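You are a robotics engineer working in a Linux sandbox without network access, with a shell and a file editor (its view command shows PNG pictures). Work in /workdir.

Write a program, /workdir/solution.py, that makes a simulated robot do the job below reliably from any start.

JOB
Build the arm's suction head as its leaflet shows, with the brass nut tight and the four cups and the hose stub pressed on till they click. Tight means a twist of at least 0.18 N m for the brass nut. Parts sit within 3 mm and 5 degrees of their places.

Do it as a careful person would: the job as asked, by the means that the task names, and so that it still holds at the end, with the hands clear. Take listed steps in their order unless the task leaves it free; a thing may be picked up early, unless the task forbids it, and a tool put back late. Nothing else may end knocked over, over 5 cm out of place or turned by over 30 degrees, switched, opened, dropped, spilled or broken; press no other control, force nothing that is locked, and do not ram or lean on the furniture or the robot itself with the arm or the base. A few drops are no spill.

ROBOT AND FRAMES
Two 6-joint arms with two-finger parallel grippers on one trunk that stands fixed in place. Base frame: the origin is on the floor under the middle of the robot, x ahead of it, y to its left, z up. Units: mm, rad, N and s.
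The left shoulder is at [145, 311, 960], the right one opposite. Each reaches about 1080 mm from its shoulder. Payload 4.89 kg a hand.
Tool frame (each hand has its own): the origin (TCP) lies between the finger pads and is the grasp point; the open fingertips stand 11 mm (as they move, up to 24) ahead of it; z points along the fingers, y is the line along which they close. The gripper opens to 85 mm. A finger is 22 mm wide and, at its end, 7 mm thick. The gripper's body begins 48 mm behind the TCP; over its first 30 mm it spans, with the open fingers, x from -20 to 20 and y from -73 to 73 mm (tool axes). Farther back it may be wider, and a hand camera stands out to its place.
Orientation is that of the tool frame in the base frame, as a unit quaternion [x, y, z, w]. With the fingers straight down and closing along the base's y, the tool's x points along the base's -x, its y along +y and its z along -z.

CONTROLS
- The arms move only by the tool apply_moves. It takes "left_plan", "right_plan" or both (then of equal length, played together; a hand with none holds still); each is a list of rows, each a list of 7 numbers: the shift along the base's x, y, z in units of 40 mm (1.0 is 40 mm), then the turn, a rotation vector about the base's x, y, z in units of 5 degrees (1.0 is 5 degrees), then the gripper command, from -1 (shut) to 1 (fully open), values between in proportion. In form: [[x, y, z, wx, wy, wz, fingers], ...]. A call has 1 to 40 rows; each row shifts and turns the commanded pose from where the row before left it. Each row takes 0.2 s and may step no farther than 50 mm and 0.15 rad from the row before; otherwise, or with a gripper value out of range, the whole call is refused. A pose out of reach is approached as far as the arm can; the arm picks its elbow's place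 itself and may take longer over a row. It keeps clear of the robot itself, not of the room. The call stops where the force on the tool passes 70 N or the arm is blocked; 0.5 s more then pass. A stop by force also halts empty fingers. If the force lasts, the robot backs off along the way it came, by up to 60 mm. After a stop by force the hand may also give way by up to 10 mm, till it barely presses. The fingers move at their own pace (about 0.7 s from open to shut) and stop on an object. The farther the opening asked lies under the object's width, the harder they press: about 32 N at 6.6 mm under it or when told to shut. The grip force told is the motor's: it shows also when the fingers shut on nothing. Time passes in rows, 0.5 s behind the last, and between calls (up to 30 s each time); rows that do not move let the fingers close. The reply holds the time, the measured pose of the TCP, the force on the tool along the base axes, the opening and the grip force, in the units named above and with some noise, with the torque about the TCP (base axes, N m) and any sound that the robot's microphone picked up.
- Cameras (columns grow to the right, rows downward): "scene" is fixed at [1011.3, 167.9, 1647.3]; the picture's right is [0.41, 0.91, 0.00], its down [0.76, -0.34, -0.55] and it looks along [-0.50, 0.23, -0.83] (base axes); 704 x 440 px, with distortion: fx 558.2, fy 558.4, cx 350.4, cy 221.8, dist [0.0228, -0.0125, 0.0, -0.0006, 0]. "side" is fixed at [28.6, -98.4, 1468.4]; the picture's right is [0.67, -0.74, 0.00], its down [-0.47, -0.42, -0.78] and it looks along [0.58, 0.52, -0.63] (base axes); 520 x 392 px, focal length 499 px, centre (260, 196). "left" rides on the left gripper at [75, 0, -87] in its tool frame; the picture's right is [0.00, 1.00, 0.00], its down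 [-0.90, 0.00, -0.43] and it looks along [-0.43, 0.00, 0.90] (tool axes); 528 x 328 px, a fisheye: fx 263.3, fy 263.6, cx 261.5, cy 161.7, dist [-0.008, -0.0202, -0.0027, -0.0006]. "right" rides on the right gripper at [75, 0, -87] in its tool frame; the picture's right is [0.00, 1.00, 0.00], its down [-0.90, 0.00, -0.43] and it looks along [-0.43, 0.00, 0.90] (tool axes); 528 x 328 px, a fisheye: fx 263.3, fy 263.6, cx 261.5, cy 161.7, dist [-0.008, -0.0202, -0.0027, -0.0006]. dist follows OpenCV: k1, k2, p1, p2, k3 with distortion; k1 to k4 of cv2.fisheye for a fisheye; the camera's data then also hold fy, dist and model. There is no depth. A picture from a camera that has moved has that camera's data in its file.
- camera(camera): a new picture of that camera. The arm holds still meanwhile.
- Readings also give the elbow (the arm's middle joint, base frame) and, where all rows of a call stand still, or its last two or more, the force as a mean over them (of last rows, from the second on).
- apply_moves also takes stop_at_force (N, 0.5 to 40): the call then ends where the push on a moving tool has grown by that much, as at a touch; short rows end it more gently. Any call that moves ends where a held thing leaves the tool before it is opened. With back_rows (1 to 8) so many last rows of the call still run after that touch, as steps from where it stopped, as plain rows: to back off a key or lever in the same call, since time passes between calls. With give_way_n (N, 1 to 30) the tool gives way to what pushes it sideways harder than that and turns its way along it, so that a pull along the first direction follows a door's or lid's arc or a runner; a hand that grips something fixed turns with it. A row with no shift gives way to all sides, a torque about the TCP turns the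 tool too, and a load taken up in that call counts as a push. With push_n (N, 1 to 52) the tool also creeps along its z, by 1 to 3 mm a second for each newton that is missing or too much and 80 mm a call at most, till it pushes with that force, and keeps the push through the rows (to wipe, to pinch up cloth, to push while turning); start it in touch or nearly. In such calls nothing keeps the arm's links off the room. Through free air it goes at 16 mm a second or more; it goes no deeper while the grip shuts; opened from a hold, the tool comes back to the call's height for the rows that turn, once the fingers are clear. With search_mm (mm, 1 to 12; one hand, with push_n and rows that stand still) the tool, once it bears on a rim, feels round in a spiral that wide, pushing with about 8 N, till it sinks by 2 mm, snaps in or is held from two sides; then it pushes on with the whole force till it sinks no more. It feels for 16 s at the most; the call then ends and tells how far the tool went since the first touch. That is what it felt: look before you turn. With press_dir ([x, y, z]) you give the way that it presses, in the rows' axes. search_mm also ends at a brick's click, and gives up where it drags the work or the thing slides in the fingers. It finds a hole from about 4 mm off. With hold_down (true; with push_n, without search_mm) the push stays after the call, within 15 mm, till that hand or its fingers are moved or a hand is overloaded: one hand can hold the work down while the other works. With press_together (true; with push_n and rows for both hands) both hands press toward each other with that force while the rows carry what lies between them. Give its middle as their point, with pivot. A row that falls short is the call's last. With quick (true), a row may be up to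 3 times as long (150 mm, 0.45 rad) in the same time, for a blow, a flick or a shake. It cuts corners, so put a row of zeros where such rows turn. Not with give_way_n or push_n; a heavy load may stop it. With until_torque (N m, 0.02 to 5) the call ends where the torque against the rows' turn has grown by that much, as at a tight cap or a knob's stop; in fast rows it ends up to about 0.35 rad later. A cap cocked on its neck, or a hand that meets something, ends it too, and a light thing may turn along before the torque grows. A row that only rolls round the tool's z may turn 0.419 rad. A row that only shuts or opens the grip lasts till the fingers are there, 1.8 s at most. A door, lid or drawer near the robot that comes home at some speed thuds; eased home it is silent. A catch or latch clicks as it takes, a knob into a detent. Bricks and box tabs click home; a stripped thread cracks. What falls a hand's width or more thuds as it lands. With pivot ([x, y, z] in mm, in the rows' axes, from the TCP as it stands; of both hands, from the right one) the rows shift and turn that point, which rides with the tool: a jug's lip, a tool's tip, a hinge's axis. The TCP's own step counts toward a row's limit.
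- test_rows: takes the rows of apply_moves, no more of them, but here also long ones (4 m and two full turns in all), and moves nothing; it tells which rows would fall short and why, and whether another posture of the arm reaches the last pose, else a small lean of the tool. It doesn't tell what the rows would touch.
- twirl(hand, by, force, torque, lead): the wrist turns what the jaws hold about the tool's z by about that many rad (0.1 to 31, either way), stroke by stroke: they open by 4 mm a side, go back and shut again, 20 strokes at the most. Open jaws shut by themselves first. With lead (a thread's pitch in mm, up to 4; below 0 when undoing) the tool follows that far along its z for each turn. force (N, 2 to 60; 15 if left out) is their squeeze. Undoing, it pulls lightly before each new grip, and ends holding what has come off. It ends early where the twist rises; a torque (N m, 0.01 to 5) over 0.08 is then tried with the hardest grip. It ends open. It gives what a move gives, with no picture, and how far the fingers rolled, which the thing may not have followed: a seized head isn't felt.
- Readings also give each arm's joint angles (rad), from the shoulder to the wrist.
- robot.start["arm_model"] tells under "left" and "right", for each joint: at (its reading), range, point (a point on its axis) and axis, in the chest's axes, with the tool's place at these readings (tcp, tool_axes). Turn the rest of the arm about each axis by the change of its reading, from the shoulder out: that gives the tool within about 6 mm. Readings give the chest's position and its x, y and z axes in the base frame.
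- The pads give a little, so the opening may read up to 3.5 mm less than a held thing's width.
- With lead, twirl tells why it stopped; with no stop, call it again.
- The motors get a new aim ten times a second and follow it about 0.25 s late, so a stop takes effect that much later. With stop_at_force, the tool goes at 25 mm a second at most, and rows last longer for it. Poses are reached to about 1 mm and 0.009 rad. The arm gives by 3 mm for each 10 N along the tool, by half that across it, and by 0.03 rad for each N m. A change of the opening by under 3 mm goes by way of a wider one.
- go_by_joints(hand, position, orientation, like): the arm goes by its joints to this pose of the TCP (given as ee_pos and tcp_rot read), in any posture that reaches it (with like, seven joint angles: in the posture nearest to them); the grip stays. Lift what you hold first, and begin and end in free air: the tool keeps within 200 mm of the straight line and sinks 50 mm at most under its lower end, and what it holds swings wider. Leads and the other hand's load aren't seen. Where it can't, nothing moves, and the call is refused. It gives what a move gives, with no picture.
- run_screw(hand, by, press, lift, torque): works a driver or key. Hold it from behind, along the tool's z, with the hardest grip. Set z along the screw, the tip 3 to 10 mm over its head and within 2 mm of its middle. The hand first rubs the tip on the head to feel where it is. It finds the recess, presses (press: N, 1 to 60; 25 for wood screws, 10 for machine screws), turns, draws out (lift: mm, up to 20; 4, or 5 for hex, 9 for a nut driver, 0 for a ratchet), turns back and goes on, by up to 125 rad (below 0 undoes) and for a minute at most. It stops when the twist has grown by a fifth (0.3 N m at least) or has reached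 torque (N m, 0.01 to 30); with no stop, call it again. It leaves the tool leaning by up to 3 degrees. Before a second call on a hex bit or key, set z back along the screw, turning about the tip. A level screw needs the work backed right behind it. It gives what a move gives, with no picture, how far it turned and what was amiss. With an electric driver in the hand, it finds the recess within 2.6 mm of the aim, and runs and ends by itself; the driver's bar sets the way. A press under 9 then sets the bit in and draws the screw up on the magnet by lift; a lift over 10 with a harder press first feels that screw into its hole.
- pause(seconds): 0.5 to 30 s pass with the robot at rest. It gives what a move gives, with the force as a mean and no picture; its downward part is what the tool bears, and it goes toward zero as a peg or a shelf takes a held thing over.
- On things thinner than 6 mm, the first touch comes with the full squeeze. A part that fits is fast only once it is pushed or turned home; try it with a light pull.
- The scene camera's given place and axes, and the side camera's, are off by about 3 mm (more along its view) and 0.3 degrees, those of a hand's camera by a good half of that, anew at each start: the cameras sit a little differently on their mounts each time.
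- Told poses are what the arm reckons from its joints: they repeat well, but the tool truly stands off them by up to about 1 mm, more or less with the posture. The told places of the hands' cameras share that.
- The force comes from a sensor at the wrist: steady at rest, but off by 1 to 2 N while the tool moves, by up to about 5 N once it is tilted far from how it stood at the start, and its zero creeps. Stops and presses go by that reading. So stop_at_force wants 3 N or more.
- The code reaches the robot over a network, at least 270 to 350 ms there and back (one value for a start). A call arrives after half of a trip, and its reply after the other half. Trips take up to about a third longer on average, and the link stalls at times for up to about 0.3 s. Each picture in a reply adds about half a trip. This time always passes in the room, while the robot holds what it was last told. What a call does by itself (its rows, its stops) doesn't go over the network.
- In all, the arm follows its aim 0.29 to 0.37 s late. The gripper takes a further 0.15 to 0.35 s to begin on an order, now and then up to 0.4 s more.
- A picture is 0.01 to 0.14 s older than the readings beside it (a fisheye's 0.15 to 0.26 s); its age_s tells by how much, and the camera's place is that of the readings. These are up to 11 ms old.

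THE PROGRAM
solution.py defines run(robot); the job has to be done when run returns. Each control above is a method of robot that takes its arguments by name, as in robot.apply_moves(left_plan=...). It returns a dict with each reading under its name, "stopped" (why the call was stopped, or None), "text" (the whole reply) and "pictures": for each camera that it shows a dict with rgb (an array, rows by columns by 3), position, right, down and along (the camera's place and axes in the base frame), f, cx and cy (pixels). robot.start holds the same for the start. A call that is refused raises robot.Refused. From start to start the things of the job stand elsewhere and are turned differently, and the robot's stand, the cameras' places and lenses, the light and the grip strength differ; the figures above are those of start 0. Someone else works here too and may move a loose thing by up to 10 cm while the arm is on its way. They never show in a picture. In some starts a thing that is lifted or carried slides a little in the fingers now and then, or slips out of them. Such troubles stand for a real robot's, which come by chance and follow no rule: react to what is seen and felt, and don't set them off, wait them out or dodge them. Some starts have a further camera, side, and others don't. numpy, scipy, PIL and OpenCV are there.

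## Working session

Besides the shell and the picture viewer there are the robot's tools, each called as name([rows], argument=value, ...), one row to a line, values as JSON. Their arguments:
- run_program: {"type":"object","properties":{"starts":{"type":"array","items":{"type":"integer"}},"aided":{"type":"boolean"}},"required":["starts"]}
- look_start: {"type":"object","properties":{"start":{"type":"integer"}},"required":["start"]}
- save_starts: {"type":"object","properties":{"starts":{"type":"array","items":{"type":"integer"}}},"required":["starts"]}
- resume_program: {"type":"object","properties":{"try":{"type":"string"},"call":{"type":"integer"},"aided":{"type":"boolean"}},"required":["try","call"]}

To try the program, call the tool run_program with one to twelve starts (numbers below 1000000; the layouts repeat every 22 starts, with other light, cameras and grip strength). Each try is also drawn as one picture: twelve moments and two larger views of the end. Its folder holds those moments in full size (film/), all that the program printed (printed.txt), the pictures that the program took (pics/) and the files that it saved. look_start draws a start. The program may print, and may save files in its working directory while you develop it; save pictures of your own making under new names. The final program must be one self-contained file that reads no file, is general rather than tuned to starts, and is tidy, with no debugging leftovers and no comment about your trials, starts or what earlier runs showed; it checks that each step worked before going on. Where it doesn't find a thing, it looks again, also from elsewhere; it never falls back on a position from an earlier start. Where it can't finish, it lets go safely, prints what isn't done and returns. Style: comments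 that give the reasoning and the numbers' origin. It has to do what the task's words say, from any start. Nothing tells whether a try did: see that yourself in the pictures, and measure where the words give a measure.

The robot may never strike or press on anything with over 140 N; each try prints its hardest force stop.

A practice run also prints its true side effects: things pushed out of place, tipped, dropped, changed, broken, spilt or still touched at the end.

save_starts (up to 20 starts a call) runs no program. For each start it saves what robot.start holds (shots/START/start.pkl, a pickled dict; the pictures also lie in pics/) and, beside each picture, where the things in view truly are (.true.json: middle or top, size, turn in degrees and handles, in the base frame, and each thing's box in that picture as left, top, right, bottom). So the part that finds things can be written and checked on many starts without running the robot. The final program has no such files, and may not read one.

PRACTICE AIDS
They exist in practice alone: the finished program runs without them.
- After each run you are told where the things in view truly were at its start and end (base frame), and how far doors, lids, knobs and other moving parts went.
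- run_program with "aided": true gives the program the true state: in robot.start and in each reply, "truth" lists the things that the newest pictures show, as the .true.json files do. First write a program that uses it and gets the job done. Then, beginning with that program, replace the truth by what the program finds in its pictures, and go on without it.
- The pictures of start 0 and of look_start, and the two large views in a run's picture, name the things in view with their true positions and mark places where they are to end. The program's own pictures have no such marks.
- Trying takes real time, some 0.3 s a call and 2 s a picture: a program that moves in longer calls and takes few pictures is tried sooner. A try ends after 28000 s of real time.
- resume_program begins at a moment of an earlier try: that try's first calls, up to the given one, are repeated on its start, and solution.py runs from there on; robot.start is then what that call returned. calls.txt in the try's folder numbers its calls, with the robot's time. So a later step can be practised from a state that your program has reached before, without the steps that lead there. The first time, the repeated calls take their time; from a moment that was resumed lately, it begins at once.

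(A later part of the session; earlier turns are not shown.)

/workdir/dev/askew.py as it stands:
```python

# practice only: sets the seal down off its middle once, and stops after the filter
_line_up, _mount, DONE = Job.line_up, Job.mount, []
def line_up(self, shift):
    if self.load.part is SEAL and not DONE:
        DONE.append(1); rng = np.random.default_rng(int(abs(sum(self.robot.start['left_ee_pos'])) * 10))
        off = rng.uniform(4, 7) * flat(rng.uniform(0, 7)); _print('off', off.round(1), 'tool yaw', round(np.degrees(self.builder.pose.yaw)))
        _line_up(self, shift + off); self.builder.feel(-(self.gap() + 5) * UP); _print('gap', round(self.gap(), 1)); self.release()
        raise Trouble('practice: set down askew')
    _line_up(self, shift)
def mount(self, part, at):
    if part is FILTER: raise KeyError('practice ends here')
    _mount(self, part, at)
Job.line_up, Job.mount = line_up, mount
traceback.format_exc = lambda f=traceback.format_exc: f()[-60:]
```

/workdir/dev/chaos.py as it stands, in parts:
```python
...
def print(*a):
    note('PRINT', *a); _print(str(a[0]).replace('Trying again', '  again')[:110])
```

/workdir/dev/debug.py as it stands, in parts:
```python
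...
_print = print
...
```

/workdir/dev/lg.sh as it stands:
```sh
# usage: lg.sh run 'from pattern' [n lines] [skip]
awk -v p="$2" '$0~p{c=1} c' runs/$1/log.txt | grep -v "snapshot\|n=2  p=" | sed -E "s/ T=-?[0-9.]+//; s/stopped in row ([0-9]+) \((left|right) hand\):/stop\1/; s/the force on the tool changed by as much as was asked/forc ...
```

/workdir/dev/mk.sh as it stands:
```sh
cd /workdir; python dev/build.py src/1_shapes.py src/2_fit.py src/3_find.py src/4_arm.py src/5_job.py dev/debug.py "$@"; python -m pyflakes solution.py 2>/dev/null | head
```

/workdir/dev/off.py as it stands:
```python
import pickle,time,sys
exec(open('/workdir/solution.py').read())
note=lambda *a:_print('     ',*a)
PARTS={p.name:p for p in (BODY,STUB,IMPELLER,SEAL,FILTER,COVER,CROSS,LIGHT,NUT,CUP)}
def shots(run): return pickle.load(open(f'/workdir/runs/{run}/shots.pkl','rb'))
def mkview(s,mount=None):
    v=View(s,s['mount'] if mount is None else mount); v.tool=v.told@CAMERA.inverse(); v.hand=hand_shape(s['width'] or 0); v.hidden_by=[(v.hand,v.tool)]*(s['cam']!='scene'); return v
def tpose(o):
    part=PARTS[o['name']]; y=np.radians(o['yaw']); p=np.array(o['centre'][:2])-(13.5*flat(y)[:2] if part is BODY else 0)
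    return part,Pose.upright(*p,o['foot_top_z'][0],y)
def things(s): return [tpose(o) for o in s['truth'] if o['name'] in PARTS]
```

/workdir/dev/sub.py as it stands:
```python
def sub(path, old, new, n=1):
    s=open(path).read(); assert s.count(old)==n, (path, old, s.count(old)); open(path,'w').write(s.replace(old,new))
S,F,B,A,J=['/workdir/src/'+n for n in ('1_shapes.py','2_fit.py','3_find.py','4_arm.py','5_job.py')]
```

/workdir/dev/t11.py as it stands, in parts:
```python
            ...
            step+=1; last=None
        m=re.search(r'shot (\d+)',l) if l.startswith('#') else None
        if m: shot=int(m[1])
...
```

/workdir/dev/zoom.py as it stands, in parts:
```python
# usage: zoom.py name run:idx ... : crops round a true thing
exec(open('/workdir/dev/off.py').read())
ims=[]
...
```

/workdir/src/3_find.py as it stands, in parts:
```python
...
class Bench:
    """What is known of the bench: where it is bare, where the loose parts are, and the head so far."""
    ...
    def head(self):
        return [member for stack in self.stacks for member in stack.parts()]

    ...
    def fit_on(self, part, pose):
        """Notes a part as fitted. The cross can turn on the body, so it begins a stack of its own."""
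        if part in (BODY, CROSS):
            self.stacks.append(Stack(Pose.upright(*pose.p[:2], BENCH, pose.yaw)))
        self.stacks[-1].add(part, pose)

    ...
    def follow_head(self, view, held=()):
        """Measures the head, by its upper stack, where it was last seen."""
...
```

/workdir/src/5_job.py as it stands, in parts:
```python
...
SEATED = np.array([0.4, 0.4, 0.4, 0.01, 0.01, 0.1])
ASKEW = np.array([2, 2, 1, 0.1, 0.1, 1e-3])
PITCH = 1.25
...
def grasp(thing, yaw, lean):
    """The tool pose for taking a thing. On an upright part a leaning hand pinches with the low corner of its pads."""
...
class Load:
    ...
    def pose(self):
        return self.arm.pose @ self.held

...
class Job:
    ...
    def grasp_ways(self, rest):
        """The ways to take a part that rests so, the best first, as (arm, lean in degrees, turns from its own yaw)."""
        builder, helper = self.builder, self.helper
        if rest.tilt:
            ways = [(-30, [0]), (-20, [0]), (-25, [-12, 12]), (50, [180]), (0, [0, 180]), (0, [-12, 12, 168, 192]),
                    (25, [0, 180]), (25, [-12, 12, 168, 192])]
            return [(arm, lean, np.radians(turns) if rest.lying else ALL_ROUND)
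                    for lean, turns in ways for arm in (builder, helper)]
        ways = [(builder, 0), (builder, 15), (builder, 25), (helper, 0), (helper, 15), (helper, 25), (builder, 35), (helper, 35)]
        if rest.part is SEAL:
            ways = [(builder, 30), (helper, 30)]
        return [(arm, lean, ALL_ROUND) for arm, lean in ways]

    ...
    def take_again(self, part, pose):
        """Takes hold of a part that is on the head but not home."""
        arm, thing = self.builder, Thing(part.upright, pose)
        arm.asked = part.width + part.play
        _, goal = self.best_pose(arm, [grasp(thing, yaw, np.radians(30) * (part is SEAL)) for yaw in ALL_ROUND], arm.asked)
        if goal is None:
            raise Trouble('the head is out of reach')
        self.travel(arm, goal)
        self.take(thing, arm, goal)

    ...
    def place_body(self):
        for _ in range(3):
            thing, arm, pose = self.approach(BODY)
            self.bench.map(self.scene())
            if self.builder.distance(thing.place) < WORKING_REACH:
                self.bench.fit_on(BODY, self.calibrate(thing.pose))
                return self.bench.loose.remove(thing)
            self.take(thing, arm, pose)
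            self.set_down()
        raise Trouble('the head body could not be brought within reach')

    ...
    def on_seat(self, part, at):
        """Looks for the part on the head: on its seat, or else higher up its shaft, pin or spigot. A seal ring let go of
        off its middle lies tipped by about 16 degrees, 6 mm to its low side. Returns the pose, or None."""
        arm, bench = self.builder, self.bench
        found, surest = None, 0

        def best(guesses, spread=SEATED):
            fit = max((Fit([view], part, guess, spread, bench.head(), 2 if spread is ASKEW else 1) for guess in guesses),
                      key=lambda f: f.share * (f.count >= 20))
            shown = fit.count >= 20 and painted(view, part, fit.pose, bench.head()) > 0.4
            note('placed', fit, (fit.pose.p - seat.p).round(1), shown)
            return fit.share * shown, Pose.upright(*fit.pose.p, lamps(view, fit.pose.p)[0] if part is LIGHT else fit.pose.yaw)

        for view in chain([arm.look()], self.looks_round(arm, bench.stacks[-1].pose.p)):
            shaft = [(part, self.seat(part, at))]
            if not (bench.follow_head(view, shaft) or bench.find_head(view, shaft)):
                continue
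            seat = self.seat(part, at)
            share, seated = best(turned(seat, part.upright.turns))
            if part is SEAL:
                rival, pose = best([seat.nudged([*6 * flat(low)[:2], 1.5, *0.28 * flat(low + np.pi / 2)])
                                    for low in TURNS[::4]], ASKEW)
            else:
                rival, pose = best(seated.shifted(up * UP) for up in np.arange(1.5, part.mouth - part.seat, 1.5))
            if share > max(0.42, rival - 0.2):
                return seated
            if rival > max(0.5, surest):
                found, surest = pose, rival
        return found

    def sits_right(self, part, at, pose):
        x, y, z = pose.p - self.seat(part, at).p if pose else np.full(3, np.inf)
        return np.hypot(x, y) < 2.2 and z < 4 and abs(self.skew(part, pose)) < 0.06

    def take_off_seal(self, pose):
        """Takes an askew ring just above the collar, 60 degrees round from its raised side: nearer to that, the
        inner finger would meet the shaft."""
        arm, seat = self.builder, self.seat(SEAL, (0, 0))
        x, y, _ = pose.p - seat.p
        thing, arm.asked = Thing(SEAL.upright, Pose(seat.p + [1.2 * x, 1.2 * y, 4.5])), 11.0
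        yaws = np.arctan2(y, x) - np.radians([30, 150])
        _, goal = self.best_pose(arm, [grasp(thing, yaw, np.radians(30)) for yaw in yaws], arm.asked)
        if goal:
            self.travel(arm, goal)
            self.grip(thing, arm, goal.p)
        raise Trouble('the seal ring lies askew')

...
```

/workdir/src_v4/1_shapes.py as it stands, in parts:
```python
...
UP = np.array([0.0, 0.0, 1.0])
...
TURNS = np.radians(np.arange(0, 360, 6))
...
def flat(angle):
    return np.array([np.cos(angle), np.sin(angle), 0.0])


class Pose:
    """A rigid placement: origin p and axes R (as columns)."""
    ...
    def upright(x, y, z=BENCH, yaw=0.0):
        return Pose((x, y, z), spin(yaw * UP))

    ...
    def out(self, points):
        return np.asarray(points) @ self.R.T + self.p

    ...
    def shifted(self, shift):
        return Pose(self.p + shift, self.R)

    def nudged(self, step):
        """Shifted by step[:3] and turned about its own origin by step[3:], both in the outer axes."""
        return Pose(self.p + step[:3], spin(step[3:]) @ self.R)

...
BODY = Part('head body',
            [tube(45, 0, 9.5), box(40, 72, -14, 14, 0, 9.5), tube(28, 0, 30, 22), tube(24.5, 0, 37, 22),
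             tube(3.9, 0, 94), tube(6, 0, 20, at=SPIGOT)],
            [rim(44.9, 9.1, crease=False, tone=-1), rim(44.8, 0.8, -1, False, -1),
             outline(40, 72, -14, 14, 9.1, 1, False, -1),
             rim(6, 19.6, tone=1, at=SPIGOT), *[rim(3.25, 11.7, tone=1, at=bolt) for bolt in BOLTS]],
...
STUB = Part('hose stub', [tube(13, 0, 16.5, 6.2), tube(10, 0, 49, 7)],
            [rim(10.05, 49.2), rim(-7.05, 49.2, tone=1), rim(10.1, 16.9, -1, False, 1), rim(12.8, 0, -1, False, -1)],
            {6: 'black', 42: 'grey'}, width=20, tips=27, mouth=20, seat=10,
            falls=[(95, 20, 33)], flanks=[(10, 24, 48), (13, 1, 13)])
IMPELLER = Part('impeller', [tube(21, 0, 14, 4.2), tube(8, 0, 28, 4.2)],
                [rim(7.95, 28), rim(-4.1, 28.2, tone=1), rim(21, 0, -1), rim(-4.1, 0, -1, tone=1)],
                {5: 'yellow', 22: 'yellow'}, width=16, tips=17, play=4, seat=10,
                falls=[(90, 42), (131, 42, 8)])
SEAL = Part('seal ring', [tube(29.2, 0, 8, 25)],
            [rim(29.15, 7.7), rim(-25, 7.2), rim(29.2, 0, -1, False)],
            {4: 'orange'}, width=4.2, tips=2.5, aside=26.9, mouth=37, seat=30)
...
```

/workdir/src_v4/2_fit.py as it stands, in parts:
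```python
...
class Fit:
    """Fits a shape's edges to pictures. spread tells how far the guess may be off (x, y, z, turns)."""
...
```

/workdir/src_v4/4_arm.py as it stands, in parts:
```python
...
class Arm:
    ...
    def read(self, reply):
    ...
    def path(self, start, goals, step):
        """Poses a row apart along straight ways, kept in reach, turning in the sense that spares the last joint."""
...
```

```bash
cd /workdir; for s in 17 21 12; do awk '/set down askew/{c=1} c' runs/035_start$s/log.txt | grep "stop_at_force" | sed -E "s/ T=-?[0-9.]+//; s/ +/ /g; s/stopped in row.*/STOP/" | head -2; done;  awk '/lies askew/{c=1} c' runs/035_start20/log.txt | grep -v "seen \|snapshot" | sed -E "s/ T=-?[0-9.]+//; s/ +/ /g; s/stopped in row.*/STOP/" | cut -c1-150 | head -60 | grep -v "n=2 p\|n=3 p"; grep -B5 "lies askew" runs/035_start20/log.txt | cut -c1-150
```

```text
#74 t=161 r n=10 {'stop_at_force': 5} p=[767.1, -71.0, 843.3] y=-54 F=[1.0, 1.9, 2.4] w=11.2 STOP
#84 t=195 r n=10 {'stop_at_force': 5} p=[764.4, -68.1, 820.1] y=-56 F=[-0.2, 1.8, 3.4] w=11.2 STOP
#73 t=151 l n=10 {'stop_at_force': 5} p=[765.0, 461.6, 819.0] y=130 F=[0.2, -0.9, 0.1] w=10.9 STOP
#83 t=179 l n=10 {'stop_at_force': 5} p=[764.9, 459.9, 818.6] y=128 F=[-0.3, -1.0, -0.7] w=10.9 STOP
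#82 t=172 l n=10 {'stop_at_force': 5} p=[696.1, 588.9, 818.1] y=151 F=[-0.3, -2.0, 2.4] w=10.8 STOP
#92 t=201 l n=10 {'stop_at_force': 5} p=[694.8, 587.5, 818.0] y=151 F=[-0.5, -1.8, 2.4] w=10.8 STOP
 PRINT Trying again: the seal ring lies askew.
#78 t=154 r n=5 p=[540.9, -152.0, 883.2] y=91 F=[1.4, 0.0, -1.5] w=4.7 
 set down [449. 32. 768.] lean 30.07 room 15.0
#79 t=158 r n=13 p=[449.2, 32.2, 811.0] y=120 F=[1.8, 0.1, -0.8] w=4.7 
#80 shot 31 right ['seal ring [423.0, 23.0, 785.0] -20.0 t9']
 held [423.89 24.34 783.55] yaw 28.9 tilt 0.3 share 0.70/66 [-0.14 -0.29 -0. ]
#81 t=162 r n=7 {'stop_at_force': 5} p=[449.1, 32.3, 767.9] y=120 F=[1.8, 0.4, -0.5] w=4.3 STOP
 touched at [423.82849876 24.34101369 740.44228007] height 0.21 tilt 0.46
#83 t=166 r n=6 p=[449.3, 31.7, 880.9] y=120 F=[1.6, 0.3, -1.2] w=12.1 
 plan seal ring right 30.0 room 15.0 distance 574.38
#86 shot 32 right 
#87 t=171 r n=5 p=[449.2, 33.3, 784.3] y=127 F=[1.7, 0.2, -0.9] w=19.9 
#88 shot 33 right 
 close [423.91 22.44 740. ] yaw -0.0 tilt 0.0 share 0.91/95
#89 t=174 r n=2 {'stop_at_force': 5} p=[448.9, 32.8, 769.2] y=127 F=[1.6, 0.0, -0.7] w=19.9 
#91 shot 34 right 
 gripped [425.61 19.64 740. ] yaw 0.0 tilt 0.0 share 0.86/57
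 room -7.2
#92 t=179 r n=13 p=[544.1, -139.3, 884.0] y=103 F=[1.6, 0.1, -1.2] w=3.9 
#93 shot 35 right ['seal ring [517.0, -143.0, 858.0] -33.0 t1']
 held [ 517.41 -142.32 854.53] yaw -23.2 tilt 0.3 share 0.65/55 [ 0.43 -0.17 0. ]
 head [ 516.98 -141.49 740. ] yaw -166.0 tilt 0.0 share 0.72/191
#94 t=184 r n=8 {'stop_at_force': 8} p=[543.6, -138.1, 814.5] y=103 F=[1.8, -0.1, -0.9] w=3.9 
#95 shot 36 right ['seal ring [517.0, -142.0, 789.0] -33.0 t1']
 held [ 516.93 -141.23 785.12] yaw -23.2 tilt 0.3 share 0.58/55 [-0.01 -0.04 0. ]
 head [ 517. -141.59 740. ] yaw -165.9 tilt 0.0 share 0.92/135
 shift [ 0.07 -0.26 -0. ] turn 0.0 tilt 0.34
#96 t=186 r n=1 p=[543.6, -138.2, 814.6] y=103 F=[1.8, 0.2, -0.9] w=3.9 
#97 t=187 r n=3 {'stop_at_force': 6.0} p=[543.9, -138.5, 810.6] y=103 F=[1.6, 0.2, -1.1] w=3.9 STOP
 gap 11.24
#98 t=188 r n=3 {'stop_at_force': 6.0} p=[543.8, -138.5, 810.5] y=103 F=[1.9, 0.0, -0.8] w=3.9 STOP
 gap 11.14
#99 t=192 r n=3 {'push_n': 10, 'search_mm': 3} p=[542.9, -134.6, 803.1] y=103 F=[2.1, -0.6, 0.4] w=3.9 the right tool went since the first touch: [-0.
#100 t=193 r n=2 {'stop_at_force': 6.0} p=[542.9, -134.7, 803.1] y=103 F=[2.1, 0.1, -0.5] w=3.9 STOP
 gap 3.73
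#102 t=197 r n=5 p=[543.0, -134.9, 881.0] y=103 F=[1.6, 0.3, -1.1] w=12.1 
#103 shot 37 right 
 head [ 517.37 -136.15 740. ] yaw -164.5 tilt 0.0 share 0.78/211
 placed [ 516.56 -136.82 770.1 ] yaw -164.5 tilt 0.2 share 0.29/106 [-0.8 -0.7 0.1] True
 placed [ 514.85 -138.54 771.23] yaw -163.5 tilt 16.2 share 0.63/115 [-2.5 -2.4 1.2] True
#104 t=202 r n=17 p=[545.6, -133.7, 929.9] y=-163 F=[-0.2, 0.3, 0.3] w=12.1 
#105 shot 38 right 
 head [ 517.28 -136.24 740. ] yaw -164.6 tilt 0.0 share 0.89/243
 placed [ 517.06 -136.96 769.96] yaw -164.6 tilt 0.1 share 0.40/144 [-0.2 -0.7 -0. ] True
 placed [ 517.33 -138.05 771.35] yaw -163.6 tilt 16.4 share 0.56/163 [ 0. -1.8 1.4] True
#106 t=208 r n=17 p=[497.6, -119.6, 929.9] y=-49 F=[0.3, 0.6, -0.1] w=12.1 
#107 shot 39 right 
 head [ 517.17 -135.97 740. ] yaw -164.6 tilt 0.0 share 0.92/231
 placed [ 516.3 -136.89 770.03] yaw -164.6 tilt 0.3 share 0.41/144 [-0.9 -0.9 0. ] True
 placed [ 515.19 -137.19 771.44] yaw -166.3 tilt 16.4 share 0.55/162 [-2. -1.2 1.4] True
#108 t=216 r n=31 p=[512.4, -172.2, 930.0] y=82 F=[-0.3, 0.5, -0.4] w=12.1 
#109 shot 40 right 
 head [ 517.31 -135.89 740. ] yaw -164.5 tilt 0.0 share 0.88/241
 placed [ 516.39 -137.32 770.35] yaw -164.5 tilt 0.3 share 0.49/144 [-0.9 -1.4 0.3] True
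 placed [ 515.73 -138.7 771.48] yaw -165.3 tilt 16.0 share 0.58/166 [-1.6 -2.8 1.5] True
#74 t=146 r n=8  p=[541.1, -152.0, 882.0] y=91 F=[1.6, 0.0, -1.0] T=0.13 w=10.9 
#75 t=150 r n=10 {'stop_at_force': 5} p=[541.5, -151.9, 802.3] y=91 F=[1.7, 0.2, -0.8] T=0.14 w=10.9 
#76 t=152 r n=2  p=[541.5, -151.9, 802.4] y=91 F=[1.7, 0.1, -0.9] T=0.15 w=4.7 
#77 shot 30 right 
    gripped [ 515.47 -146.12  774.5 ] yaw 0.0 tilt 0.0 share 0.61/67
    PRINT Trying again: the seal ring lies askew.
```

```bash
cd /workdir; sh dev/mk.sh; cat > /tmp/t.py <<'EOF'
exec(open('/workdir/dev/off.py').read())
import glob,os,re
note=lambda *a:None
def test(run,i):
    S=shots(run); v=mkview(S[i]); T={o['name']:o for k in (-2,-1,1,0) if i+k<len(S) for o in S[i+k]['truth']}
    b=Bench(); b.fit_on(BODY,tpose(T['head body'])[1]); top=b.stacks[0].pose
    b.fit_on(STUB,Pose.upright(*top.out([58,0,0])[:2],750)); b.fit_on(IMPELLER,Pose.upright(*top.p[:2],750))
    if not b.follow_head(v,[(SEAL,top.shifted(30*UP))]): return
    seat=b.stacks[0].pose.shifted(30*UP); head=b.head()
    s=Fit([v],SEAL,seat,SEATED,head,1)
    fit = max((Fit([v], SEAL, seat.nudged([*6 * flat(low)[:2], 1.5, *0.28 * flat(low + np.pi / 2)]), ASKEW, head, 2) for low in TURNS[::4]), key=lambda f: f.share)
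    f2 = max((Fit([v], SEAL, seat.nudged([*r * flat(low)[:2], 2.5, *t * flat(low + np.pi / 2)]), np.array([1,1,1,.05,.05,1e-3]), head, 2) for low in TURNS[::4] for r,t in ((2,.15),(6,.28))), key=lambda f: f.share)
    _print(run[1:].replace('start',''),i,f'seated {s.share:.2f} rival {fit.share:.2f} off {np.hypot(*(fit.pose.p-seat.p)[:2]):.1f} t{np.degrees(fit.pose.tilt):.0f} | {f2.share:.2f} off {np.hypot(*(f2.pose.p-seat.p)[:2]):.1f} t{np.degrees(f2.pose.tilt):.0f}','true',T['seal ring']['tilt'],T['seal ring']['centre'][2])
for run in sorted(glob.glob('/workdir/runs/03[012]*')):
    L=open(run+'/log.txt').read()
    if '===== pleated' not in L: continue
    test(os.path.basename(run),int(re.findall(r'shot (\d+)',L[:L.index('===== pleated')])[-1]))
for run,idx in (('035_start20',(37,38,39,40)),('034_start21',(25,)),('032_start10',(33,34,35)),('034_start20',(31,34))):
    for i in idx: test(run,i)
EOF
python /tmp/t.py
```

```text
30_1 34 seated 0.85 rival 0.42 off 4.3 t12 | 0.99 off 0.7 t4 true 0 774.0
30_13 40 seated 0.60 rival 0.52 off 3.7 t20 | 0.87 off 1.4 t7 true 5 776.0
30_18 29 seated 0.68 rival 0.62 off 2.1 t21 | 0.96 off 1.1 t6 true 4 776.0
30_3 53 seated 0.88 rival 0.48 off 2.7 t20 | 0.96 off 0.8 t6 true 0 774.0
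30_4 25 seated 0.79 rival 0.45 off 2.7 t20 | 0.92 off 0.4 t7 true 0 774.0
30_5 34 seated 0.76 rival 0.45 off 2.8 t20 | 0.93 off 0.5 t7 true 0 774.0
30_6 30 seated 0.81 rival 0.46 off 6.2 t23 | 0.85 off 0.2 t7 true 0 774.0
30_8 30 seated 0.79 rival 0.55 off 3.0 t21 | 0.93 off 0.5 t6 true 0 774.0
31_22 38 seated 0.61 rival 0.37 off 5.1 t16 | 0.67 off 0.6 t7 true 4 776.0
31_24 46 seated 0.94 rival 0.55 off 2.2 t23 | 0.96 off 0.5 t4 true 180 774.0
31_26 39 seated 0.95 rival 0.45 off 2.8 t20 | 0.99 off 0.8 t4 true 0 774.0
31_30 72 seated 0.55 rival 0.43 off 4.8 t19 | 0.73 off 0.5 t8 true 0 774.0
31_33 52 seated 0.86 rival 0.60 off 2.6 t21 | 0.91 off 0.2 t6 true 0 774.0
31_37 64 seated 0.57 rival 0.42 off 2.5 t18 | 0.75 off 0.5 t7 true 4 776.0
32_0 25 seated 0.97 rival 0.49 off 1.9 t21 | 1.00 off 0.8 t4 true 0 774.0
32_11 29 seated 0.78 rival 0.43 off 4.5 t10 | 0.90 off 0.3 t6 true 0 774.0
32_12 26 seated 0.83 rival 0.40 off 4.0 t15 | 0.87 off 0.2 t7 true 0 774.0
32_15 39 seated 0.89 rival 0.47 off 2.6 t21 | 1.00 off 0.3 t6 true 0 774.0
32_16 33 seated 0.79 rival 0.45 off 2.7 t20 | 0.95 off 1.1 t4 true 0 774.0
32_2 29 seated 0.90 rival 0.39 off 4.5 t17 | 0.93 off 0.4 t5 true 0 774.0
32_7 30 seated 0.80 rival 0.52 off 2.6 t20 | 0.94 off 0.6 t5 true 0 774.0
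32_9 30 seated 0.92 rival 0.58 off 2.8 t23 | 1.00 off 0.0 t5 true 0 774.0
35_20 37 seated 0.29 rival 0.63 off 3.5 t16 | 0.86 off 1.8 t6 true 5 776.0
35_20 38 seated 0.40 rival 0.57 off 1.8 t16 | 0.99 off 1.9 t8 true 5 776.0
35_20 39 seated 0.42 rival 0.56 off 2.3 t16 | 0.90 off 1.9 t8 true 5 776.0
35_20 40 seated 0.49 rival 0.58 off 3.2 t16 | 0.94 off 1.9 t4 true 5 776.0
34_21 25 seated 0.39 rival 0.69 off 2.9 t13 | 0.71 off 3.6 t14 true 9 776.0
32_10 33 seated 0.23 rival 0.77 off 3.3 t9 | 0.73 off 3.1 t8 true 10 776.0
32_10 34 seated 0.23 rival 0.63 off 2.9 t14 | 0.65 off 3.1 t14 true 10 776.0
32_10 35 seated 0.24 rival 0.54 off 3.0 t12 | 0.56 off 3.5 t9 true 10 776.0
34_20 31 seated 0.28 rival 0.93 off 4.1 t6 | 0.89 off 3.7 t6 true 9 776.0
34_20 34 seated 0.40 rival 0.90 off 4.0 t8 | 0.91 off 3.6 t8 true 9 776.0
```

```bash
cd /workdir; cat > /tmp/e.py <<'EOF'
exec(open('/workdir/dev/sub.py').read())
sub(J,'''                rival, pose = best([seat.nudged([*6 * flat(low)[:2], 1.5, *0.28 * flat(low + np.pi / 2)])
                                    for low in TURNS[::4]], ASKEW)
''','''                rival, pose = best([seat.nudged([*off * flat(low)[:2], 2.5, *tilt * flat(low + np.pi / 2)])
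                                    for low in TURNS[::4] for off, tilt in ((2, 0.15), (6, 0.28))], ASKEW)
''')
sub(J,"off its middle lies tipped by about 16 degrees, 6 mm to its low side.","off its middle lies tipped by 8 to 16 degrees, 2 to 6 mm to its low side.")
sub(J,"ASKEW = np.array([2, 2, 1, 0.1, 0.1, 1e-3])","ASKEW = np.array([1, 1, 1, 0.05, 0.05, 1e-3])\nSEAL_LEAN = 36")
sub(J,"np.hypot(x, y) < 2.2","np.hypot(x, y) < 2.5")
sub(J,"        yaws = np.arctan2(y, x) - np.radians([30, 150])\n","        yaws = np.arctan2(y, x) - np.radians([135, 150, 165])\n")
sub(J,"[grasp(thing, yaw, np.radians(30)) for yaw in yaws]","[grasp(thing, yaw, np.radians(SEAL_LEAN)) for yaw in yaws]")
sub(J,"grasp(thing, yaw, np.radians(30) * (part is SEAL)) for","grasp(thing, yaw, 0) for")
sub(J,"ways = [(builder, 30), (helper, 30)]","ways = [(builder, SEAL_LEAN), (helper, SEAL_LEAN)]")
EOF
python /tmp/e.py; sh dev/mk.sh dev/askew.py; python - <<'EOF'
import pickle
for r in ('030_start18','031_start37','030_start13','031_start22'):
    S=pickle.load(open(f'/workdir/runs/{r}/shots.pkl','rb')); prev=None; out=[]
    for i,s in enumerate(S):
        d={o['name']:o for o in s['truth']}
        if 'seal ring' in d and 770<d['seal ring']['centre'][2]<780:
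            k=(d['seal ring']['centre'][2],d['seal ring']['tilt'])
            if k!=prev: out.append((i,k,d.get('filter cover',{}).get('centre',[0,0,0])[2]))
            prev=k
    print(r,out)
EOF
```

```text
030_start18 [(29, (776.0, 4), 754.0), (39, (774.0, 0), 754.0)]
031_start37 [(64, (776.0, 4), 754.0)]
030_start13 [(40, (776.0, 5), 754.0), (52, (774.0, 0), 792.0)]
031_start22 [(38, (776.0, 4), 754.0), (59, (774.0, 0), 792.0)]
```

run_program(starts=[17,20,21,12], aided=true)

```text
start 17: the program ran to its end; ended at 251 s after 105 calls; force stops 0; side effects: none; picture: runs/036_start17/film.png
truly, at the start (base frame, mm): head body middle [791.0, -64.0, 787.0], turned -41.0 degrees; impeller middle [451.0, 31.0, 754.0], turned -114.0 degrees; pleated filter middle [867.0, -144.0, 752.0], turned -5.0 degrees; seal ring middle [619.0, 23.0, 744.0], turned 29.0 degrees; filter cover middle [936.0, -39.0, 754.0], turned -161.0 degrees; nozzle cross middle [590.0, 174.0, 750.0], turned 169.0 degrees; light ring middle [674.0, -156.0, 745.0], turned 155.0 degrees; brass nut middle [953.0, -152.0, 747.0], turned -5.0 degrees; suction cup middle [737.0, -191.0, 754.0], turned -33.0 degrees; suction cup middle [851.0, -287.0, 754.0], turned -12.0 degrees; suction cup middle [739.0, 62.0, 754.0], turned 147.0 degrees; suction cup middle [601.0, -91.0, 754.0], turned -39.0 degrees; hose stub middle [757.0, -291.0, 764.0], turned 111.0 degrees; suction head leaflet middle [924.0, 201.0, 873.0], turned -43.0 degrees
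truly, at the end (base frame, mm): head body middle [791.0, -64.0, 787.0], turned -41.0 degrees; impeller middle [780.0, -55.0, 764.0], turned -117.0 degrees; pleated filter middle [867.0, -144.0, 752.0], turned -5.0 degrees; seal ring middle [787.0, -60.0, 775.0], turned 33.0 degrees; filter cover middle [936.0, -39.0, 754.0], turned -161.0 degrees; nozzle cross middle [590.0, 174.0, 750.0], turned 169.0 degrees; light ring middle [674.0, -156.0, 745.0], turned 155.0 degrees; brass nut middle [953.0, -152.0, 747.0], turned -5.0 degrees; suction cup middle [737.0, -191.0, 754.0], turned -33.0 degrees; suction cup middle [851.0, -287.0, 754.0], turned -12.0 degrees; suction cup middle [739.0, 62.0, 754.0], turned 147.0 degrees; suction cup middle [601.0, -91.0, 754.0], turned -39.0 degrees; hose stub middle [824.0, -93.0, 774.0], turned 130.0 degrees
off [ 5.3 -2.8  0. ] tool yaw 131
gap 3.4
Trying again: practice: set down askew.
Trying again: the seal ring lies askew.
Trying again: the seal ring lies askew.
Trying again: the seal ring lies askew.
Trying again: the seal ring lies askew.
Giving up: the seal ring lies askew. Not done: seal ring, pleated filter, filter cover, nozzle cross, light ring, brass nut, suction cup, suction cup, suction cup, suction cup.

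start 20: the program ran to its end; ended at 196 s after 100 calls; force stops 0; side effects: none; picture: runs/036_start20/film.png
truly, at the start (base frame, mm): head body middle [444.0, -177.0, 787.0], turned -166.0 degrees; impeller middle [413.0, 51.0, 754.0], turned 45.0 degrees; pleated filter middle [734.0, -187.0, 752.0], turned -140.0 degrees; seal ring middle [618.0, -42.0, 744.0], turned -54.0 degrees; filter cover middle [704.0, 90.0, 754.0], turned -113.0 degrees; nozzle cross middle [562.0, 212.0, 750.0], turned -71.0 degrees; light ring middle [684.0, -127.0, 745.0], turned -82.0 degrees; brass nut middle [785.0, 47.0, 747.0], turned -70.0 degrees; suction cup middle [508.0, 11.0, 754.0], turned -68.0 degrees; suction cup middle [855.0, -190.0, 754.0], turned 34.0 degrees; suction cup middle [630.0, -262.0, 754.0], turned -112.0 degrees; suction cup middle [775.0, -291.0, 754.0], turned -15.0 degrees; hose stub middle [848.0, -138.0, 764.0], turned 55.0 degrees; suction head leaflet middle [930.0, 123.0, 873.0], turned -47.0 degrees; yellow heat sink middle [820.0, -328.0, 748.0], turned -45.0 degrees
truly, at the end (base frame, mm): head body middle [445.0, -181.0, 787.0], turned -168.0 degrees; impeller middle [458.0, -177.0, 764.0], turned 56.0 degrees; pleated filter middle [734.0, -187.0, 752.0], turned -140.0 degrees; seal ring middle [458.0, -177.0, 774.0], turned 85.0 degrees; filter cover middle [704.0, 90.0, 754.0], turned -113.0 degrees; nozzle cross middle [562.0, 212.0, 750.0], turned -71.0 degrees; light ring middle [684.0, -127.0, 745.0], turned -82.0 degrees; brass nut middle [785.0, 47.0, 747.0], turned -70.0 degrees; suction cup middle [508.0, 11.0, 754.0], turned -68.0 degrees; suction cup middle [855.0, -190.0, 754.0],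 turned 34.0 degrees; suction cup middle [630.0, -262.0, 754.0], turned -112.0 degrees; suction cup middle [775.0, -291.0, 754.0], turned -15.0 degrees; hose stub middle [402.0, -190.0, 774.0], turned 119.0 degrees; yellow heat sink middle [820.0, -328.0, 748.0], turned -45.0 degrees
off [-3.2 -5.2  0. ] tool yaw -165
gap 3.4
Trying again: practice: set down askew.
Trying again: the seal ring lies askew.
^^^^^^^^^^^^^^^^^^^^^^^^^^^^
KeyError: 'practice ends here'

start 21: the program ran to its end; ended at 197 s after 98 calls; force stops 0; side effects: none; picture: runs/036_start21/film.png
truly, at the start (base frame, mm): head body middle [748.0, 463.0, 787.0], turned 94.0 degrees; impeller middle [536.0, 302.0, 754.0], turned -79.0 degrees; pleated filter middle [812.0, 279.0, 752.0], turned -21.0 degrees; seal ring middle [460.0, 406.0, 744.0], turned -168.0 degrees; filter cover middle [390.0, 301.0, 754.0], turned 153.0 degrees; nozzle cross middle [472.0, 547.0, 750.0], turned 0.0 degrees; light ring middle [622.0, 306.0, 745.0], turned 77.0 degrees; brass nut middle [601.0, 216.0, 747.0], turned 3.0 degrees; suction cup middle [375.0, 534.0, 754.0], turned 26.0 degrees; suction cup middle [686.0, 319.0, 754.0], turned 54.0 degrees; suction cup middle [616.0, 399.0, 754.0], turned 29.0 degrees; suction cup middle [668.0, 532.0, 754.0], turned -114.0 degrees; hose stub middle [591.0, 483.0, 764.0], turned -140.0 degrees; suction head leaflet middle [667.0, 716.0, 873.0], turned 0.0 degrees
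truly, at the end (base frame, mm): head body middle [748.0, 465.0, 787.0], turned 94.0 degrees; impeller middle [748.0, 452.0, 764.0], turned -8.0 degrees; pleated filter middle [812.0, 279.0, 752.0], turned -21.0 degrees; seal ring middle [749.0, 452.0, 774.0], turned 0.0 degrees; filter cover middle [390.0, 301.0, 754.0], turned 153.0 degrees; nozzle cross middle [472.0, 547.0, 750.0], turned 0.0 degrees; light ring middle [622.0, 306.0, 745.0], turned 77.0 degrees; brass nut middle [601.0, 216.0, 747.0], turned 3.0 degrees; suction cup middle [375.0, 534.0, 754.0], turned 26.0 degrees; suction cup middle [686.0, 319.0, 754.0], turned 54.0 degrees; suction cup middle [616.0, 399.0, 754.0], turned 29.0 degrees; suction cup middle [668.0, 532.0, 754.0], turned -114.0 degrees; hose stub middle [745.0, 509.0, 774.0], turned -145.0 degrees; purple heat sink middle [912.0, 492.0, 748.0], turned 0.0 degrees; red heat sink middle [912.0, 420.0, 748.0], turned 0.0 degrees; blue heat sink middle [912.0, 564.0, 748.0], turned 0.0 degrees
off [-5.4 -2.2  0. ] tool yaw -176
gap 11.0
Trying again: practice: set down askew.
Trying again: the seal ring lies askew.
^^^^^^^^^^^^^^^^^^^^^^^^^^^^
KeyError: 'practice ends here'

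start 12: the program ran to its end; ended at 229 s after 109 calls; force stops 0; side effects: none; picture: runs/036_start12/film.png
truly, at the start (base frame, mm): head body middle [677.0, 556.0, 787.0], turned -96.0 degrees; impeller middle [482.0, 446.0, 754.0], turned 62.0 degrees; pleated filter middle [478.0, 574.0, 752.0], turned -113.0 degrees; seal ring middle [368.0, 427.0, 744.0], turned -128.0 degrees; filter cover middle [568.0, 407.0, 754.0], turned -179.0 degrees; nozzle cross middle [374.0, 614.0, 750.0], turned -101.0 degrees; light ring middle [793.0, 602.0, 745.0], turned 113.0 degrees; brass nut middle [718.0, 395.0, 747.0], turned -60.0 degrees; suction cup middle [770.0, 358.0, 754.0], turned 134.0 degrees; suction cup middle [616.0, 288.0, 754.0], turned -48.0 degrees; suction cup middle [631.0, 431.0, 754.0], turned -115.0 degrees; suction cup middle [542.0, 616.0, 754.0], turned -21.0 degrees; hose stub middle [782.0, 520.0, 764.0], turned 68.0 degrees; suction head leaflet middle [712.0, 779.0, 873.0], turned 1.0 degrees
truly, at the end (base frame, mm): head body middle [676.0, 556.0, 787.0], turned -96.0 degrees; impeller middle [677.0, 569.0, 764.0], turned 108.0 degrees; pleated filter middle [478.0, 574.0, 752.0], turned -113.0 degrees; seal ring middle [678.0, 569.0, 774.0], turned 12.0 degrees; filter cover middle [568.0, 407.0, 754.0], turned -179.0 degrees; nozzle cross middle [374.0, 614.0, 750.0], turned -101.0 degrees; light ring middle [793.0, 602.0, 745.0], turned 113.0 degrees; brass nut middle [718.0, 395.0, 747.0], turned -60.0 degrees; suction cup middle [770.0, 358.0, 754.0], turned 134.0 degrees; suction cup middle [616.0, 288.0, 754.0], turned -48.0 degrees; suction cup middle [631.0, 431.0, 754.0], turned -115.0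 degrees; suction cup middle [542.0, 616.0, 754.0], turned -21.0 degrees; hose stub middle [672.0, 511.0, 774.0], turned 48.0 degrees; suction head leaflet middle [712.0, 779.0, 873.0], turned 1.0 degrees; blue heat sink middle [912.0, 614.0, 748.0], turned 0.0 degrees; purple heat sink middle [912.0, 542.0, 748.0], turned 0.0 degrees
off [-6.6 -0.6  0. ] tool yaw 174
gap 11.0
Trying again: practice: set down askew.
Trying again: the seal ring lies askew.
Trying again: the seal ring lies askew.
^^^^^^^^^^^^^^^^^^^^^^^^^^^^
KeyError: 'practice ends here'
```

```bash
cd /workdir; awk '/set down askew/{c=1} c' runs/036_start12/log.txt | grep -v "seen \|snapshot\|head \[\|shot [0-9]* left $" | sed -E "s/ T=-?[0-9.]+//; s/ +/ /g; s/stopped in row.*/STOP/" | cut -c1-130 | grep -v "n=3 p" | sed -n '8,60p' | grep -v "^#.* n=[0-9]* p=.*w=12"; grep -h "gap\|gripped" runs/036_start2[01]/log.txt | tail -12 | cut -c1-70 | tr '\n' ';'
```

```text
 placed [677.16 569.44 770.16] yaw -95.8 tilt 0.1 share 0.30/144 [-0.7 -0.1 0.2] False
 placed [671.33 569.97 772.9 ] yaw -96.1 tilt 19.8 share 0.77/168 [-6.5 0.4 2.9] True
 placed [677.6 569.74 770. ] yaw -95.8 tilt 0.1 share 0.19/144 [-0.4 0.1 0. ] False
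 placed [671.02 570.11 772.48] yaw -95.1 tilt 17.1 share 0.71/159 [-7. 0.5 2.5] True
 PRINT Trying again: the seal ring lies askew.
 placed [677.63 569.72 770. ] yaw -95.8 tilt 0.0 share 0.18/144 [-0.3 0.1 0. ] False
 placed [671.01 570.07 772.48] yaw -95.1 tilt 16.8 share 0.69/160 [-6.9 0.4 2.5] True
#77 t=162 l n=17 p=[704.3, 581.4, 929.9] y=-154 F=[-0.4, -0.5, 0.2] w=10.8 
 placed [677.98 569.57 769.97] yaw -95.8 tilt 0.1 share 0.25/144 [-0.3 -0.1 -0. ] False
 placed [671.5 570.24 772.91] yaw -95.2 tilt 15.4 share 0.67/139 [-6.8 0.6 2.9] True
#79 t=168 l n=17 p=[655.1, 587.6, 930.0] y=-40 F=[0.4, 0.0, 0.6] w=10.8 
 placed [677.61 569.85 770.12] yaw -95.9 tilt 0.1 share 0.19/144 [-0.5 0.1 0.1] False
 placed [671.56 570.08 772.51] yaw -96.2 tilt 19.5 share 0.77/167 [-6.6 0.3 2.5] True
#81 t=176 l n=31 p=[678.1, 537.8, 929.6] y=91 F=[0.0, -0.2, 0.2] w=10.8 
 placed [678.04 569.8 769.97] yaw -95.8 tilt 0.0 share 0.25/144 [-0.2 0.2 -0. ] False
 placed [671.2 570.18 772.83] yaw -96.1 tilt 18.0 share 0.73/157 [-7. 0.6 2.8] True
#83 t=181 l n=12 p=[679.9, 543.2, 881.0] y=41 F=[3.0, -0.9, 1.3] w=10.8 
#84 t=185 l n=10 {'stop_at_force': 5} p=[681.1, 542.7, 802.9] y=41 F=[2.8, -0.4, 2.3] w=10.8 
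#85 t=187 l n=2 p=[681.1, 542.7, 802.9] y=41 F=[3.0, -0.8, 1.6] w=5.2 
 gripped [670.61 568.57 774.5 ] yaw 0.0 tilt 0.0 share 0.51/68
 PRINT Trying again: the seal ring lies askew.
#87 t=190 l n=5 p=[680.8, 542.6, 883.8] y=41 F=[3.0, -1.1, 1.0] w=5.2 
 set down [523. 463. 769.] lean 35.95 room 15.0
#88 t=194 l n=12 p=[522.9, 461.9, 811.0] y=105 F=[1.1, -2.1, 2.9] w=4.9 
#89 shot 34 left ['seal ring [495.0, 463.0, 785.0] -59.0 t14']
 held [496.17 463.89 782.38] yaw 63.6 tilt 0.1 share 0.59/66 [-0.47 -0.51 -0. ]
#90 t=197 l n=7 {'stop_at_force': 5} p=[523.4, 462.1, 772.3] y=105 F=[1.7, -1.8, 2.8] w=4.9 STOP
 touched at [496.65091847 464.15141307 743.69660539] height 3.66 tilt 0.08
 plan seal ring left 36.0 room 15.0 distance 438.97
#96 t=207 l n=5 p=[524.3, 462.2, 784.0] y=108 F=[1.0, -1.9, 3.3] w=20.0 
 close [496.3 463.15 740. ] yaw 0.1 tilt 0.0 share 0.74/95
#98 t=210 l n=2 {'stop_at_force': 5} p=[524.2, 461.9, 768.5] y=108 F=[1.5, -1.9, 3.6] w=20.0 
#99 t=212 l n=2 p=[524.1, 461.9, 767.6] y=108 F=[1.1, -2.2, 3.4] w=4.9 
 gripped [496.4 459.55 740. ] yaw 0.1 tilt 0.0 share 0.63/59
 room -2.73
#101 t=216 l n=14 p=[687.1, 594.0, 883.1] y=170 F=[-1.8, -1.8, 1.6] w=4.9 
#102 shot 38 left ['seal ring [678.0, 568.0, 860.0] 11.0 t1']
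 held [677.61 569.05 855.3 ] yaw 61.8 tilt 0.1 share 0.56/59 [-0.09 0.39 0. ]
#103 t=221 l n=8 {'stop_at_force': 8} p=[688.2, 595.0, 812.8] y=170 F=[-1.9, -1.4, 2.2] w=4.9 
#104 shot 39 left ['seal ring [678.0, 569.0, 790.0] 11.0 t1']
 held [678.58 569.71 785.1 ] yaw 61.8 tilt 0.1 share 0.48/61 [ 0.08 -0.65 -0. ]
 shift [-0.43 -0.34 -0. ] turn 0.0 tilt 0.2
#105 t=223 l n=1 p=[688.3, 595.0, 812.9] y=170 F=[-2.2, -1.4, 1.9] w=4.9 
#106 t=225 l n=3 {'stop_at_force': 6.0} p=[687.9, 595.2, 799.8] y=170 F=[-2.0, -1.7, 2.6] w=4.9 STOP
 gap 2.11
 placed [678.37 569.84 770.22] yaw -95.6 tilt 0.2 share 0.77/93 [-0. -0. 0.2] True
 placed [678.33 570.16 772.84] yaw -95.4 tilt 6.9 share 0.94/94 [-0.1 0.3 2.8] True
 ===== pleated filter
    gripped [620.61 -40.79 740.  ] yaw -0.0 tilt 0.0 share 0.79/58;    gripped [ 456.32 -181.34  774.5 ] yaw 0.0 tilt 0.0 share 0.68/59;    gripped [418.35   4.03 740.  ] yaw 67.1 tilt 0.0 share 0.84/57;    gap 1.58;    gripped [593.01 482.94 740.  ] yaw 0.0 tilt 0.0 share 0.88/93;    gap -0.2;    gripped [537.49 300.92 740.  ] yaw 0.0 tilt 0.0 share 0.71/62;    gap -0.2;    gripped [465.19 404.08 740.  ] yaw 0.0 tilt 0.0 share 0.90/58;    gripped [745.12 447.56 774.5 ] yaw 0.0 tilt 0.0 share 0.52/56;    gripped [543.06 427.29 740.  ] yaw 76.4 tilt 0.0 share 0.78/59;    gap 0.16;
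```

```bash
cd /workdir && sh dev/mk.sh && wc -l solution.py src/*.py && ls runs | tail -20 && cat dev/mk.sh dev/debug.py dev/lg.sh
```

```text
  1588 solution.py
   256 src/1_shapes.py
   188 src/2_fit.py
   305 src/3_find.py
   142 src/4_arm.py
   654 src/5_job.py
  3133 total
032_start16
032_start2
032_start7
032_start9
033_start10
033_start14
033_start17
033_start19
034_start17
034_start19
034_start20
034_start21
035_start12
035_start17
035_start20
035_start21
036_start12
036_start17
036_start20
036_start21
cd /workdir; python dev/build.py src/1_shapes.py src/2_fit.py src/3_find.py src/4_arm.py src/5_job.py dev/debug.py "$@"; python -m pyflakes solution.py 2>/dev/null | head


import pickle, traceback
SHOTS, CALLS, LOG = [], [0], []
def note(*a):
    LOG.append('    ' + ' '.join(str(round(float(x), 2) if isinstance(x, (float, np.floating)) else x) for x in a))
_print = print
def print(*a):
    note('PRINT', *a); _print(*a)
Fit.__repr__ = lambda self: (f'{self.pose.p.round(2)} yaw {np.degrees(self.pose.yaw):.1f} tilt {np.degrees(self.pose.tilt):.1f} share {self.share:.2f}/{self.count}')
class Spy:
    def __init__(self, robot):
        self.robot, self.start, self.Refused = robot, robot.start, robot.Refused
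    def apply_moves(self, **k):
        r = self.robot.apply_moves(**k); CALLS[0] += 1
        n = 'left' if 'left_plan' in k else 'right'
        extra = ' '.join(l.split('; the commanded')[0][:200] for l in r['text'].split('\n') if not l.startswith(('left', 'right', 'chest', 't:', 'truth')))
        o = {a: b for a, b in k.items() if 'plan' not in a}
        y = np.degrees(Pose(R=Rotation.from_quat(r[n + '_tcp_rot']).as_matrix()).yaw)
        LOG.append(f"#{CALLS[0]} t={r['t']:.0f} {n[0]} n={len(k[n + '_plan'])} {o or ''} p={r[n + '_ee_pos']} y={y:.0f} F={r[n + '_contact_force']} T={r[n+'_ft_torque'][2]} w={r[n + '_width']} {extra}")
        return r
    def camera(self, camera):
        r = self.robot.camera(camera=camera); CALLS[0] += 1
        arm = {a.name: a for a in (JOB[0].builder, JOB[0].helper)}.get(camera)
        T = r.get('truth') or []
        T = T['things'] if isinstance(T, dict) else T
        SHOTS.append(dict(r['pictures'][camera], tag=f'#{CALLS[0]}', cam=camera, width=arm and arm.opening, mount=arm.mount if arm else np.zeros(6), truth=T))
        near = [f"{o['name']} {o['centre']} {o['yaw']} t{o['tilt']}" for o in T if arm and np.hypot(*(np.array(o['centre']) - arm.told.p)[:2]) < 32 and JOB[0].load and o['name'] == JOB[0].load.part.name]
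        LOG.append(f'#{CALLS[0]} shot {len(SHOTS) - 1} {camera} {near or ""}')
        return r
JOB = []
_init = Job.__init__
def init(self, robot):
    JOB.append(self); _init(self, robot)
Job.__init__ = init
_run = run
def run(robot):
    try:
        _run(Spy(robot))
    except Exception:
        LOG.append(traceback.format_exc()); _print(LOG[-1])
    open('log.txt', 'w').write('\n'.join(LOG) + '\n')
    pickle.dump(SHOTS, open('shots.pkl', 'wb'))
# usage: lg.sh run 'from pattern' [n lines] [skip]
awk -v p="$2" '$0~p{c=1} c' runs/$1/log.txt | grep -v "snapshot\|n=2  p=" | sed -E "s/ T=-?[0-9.]+//; s/stopped in row ([0-9]+) \((left|right) hand\):/stop\1/; s/the force on the tool changed by as much as was asked/force/; s/'stop_at_force'/saf/; s/np.float64//; s/([0-9]\.[0-9]{2})[0-9]+/\1/g; s/ +/ /g; s/ tilt 0.0//; s/ yaw -?0.0//" | cut -c1-150 | tail -n +${4:-1} | head -${3:-60}
```

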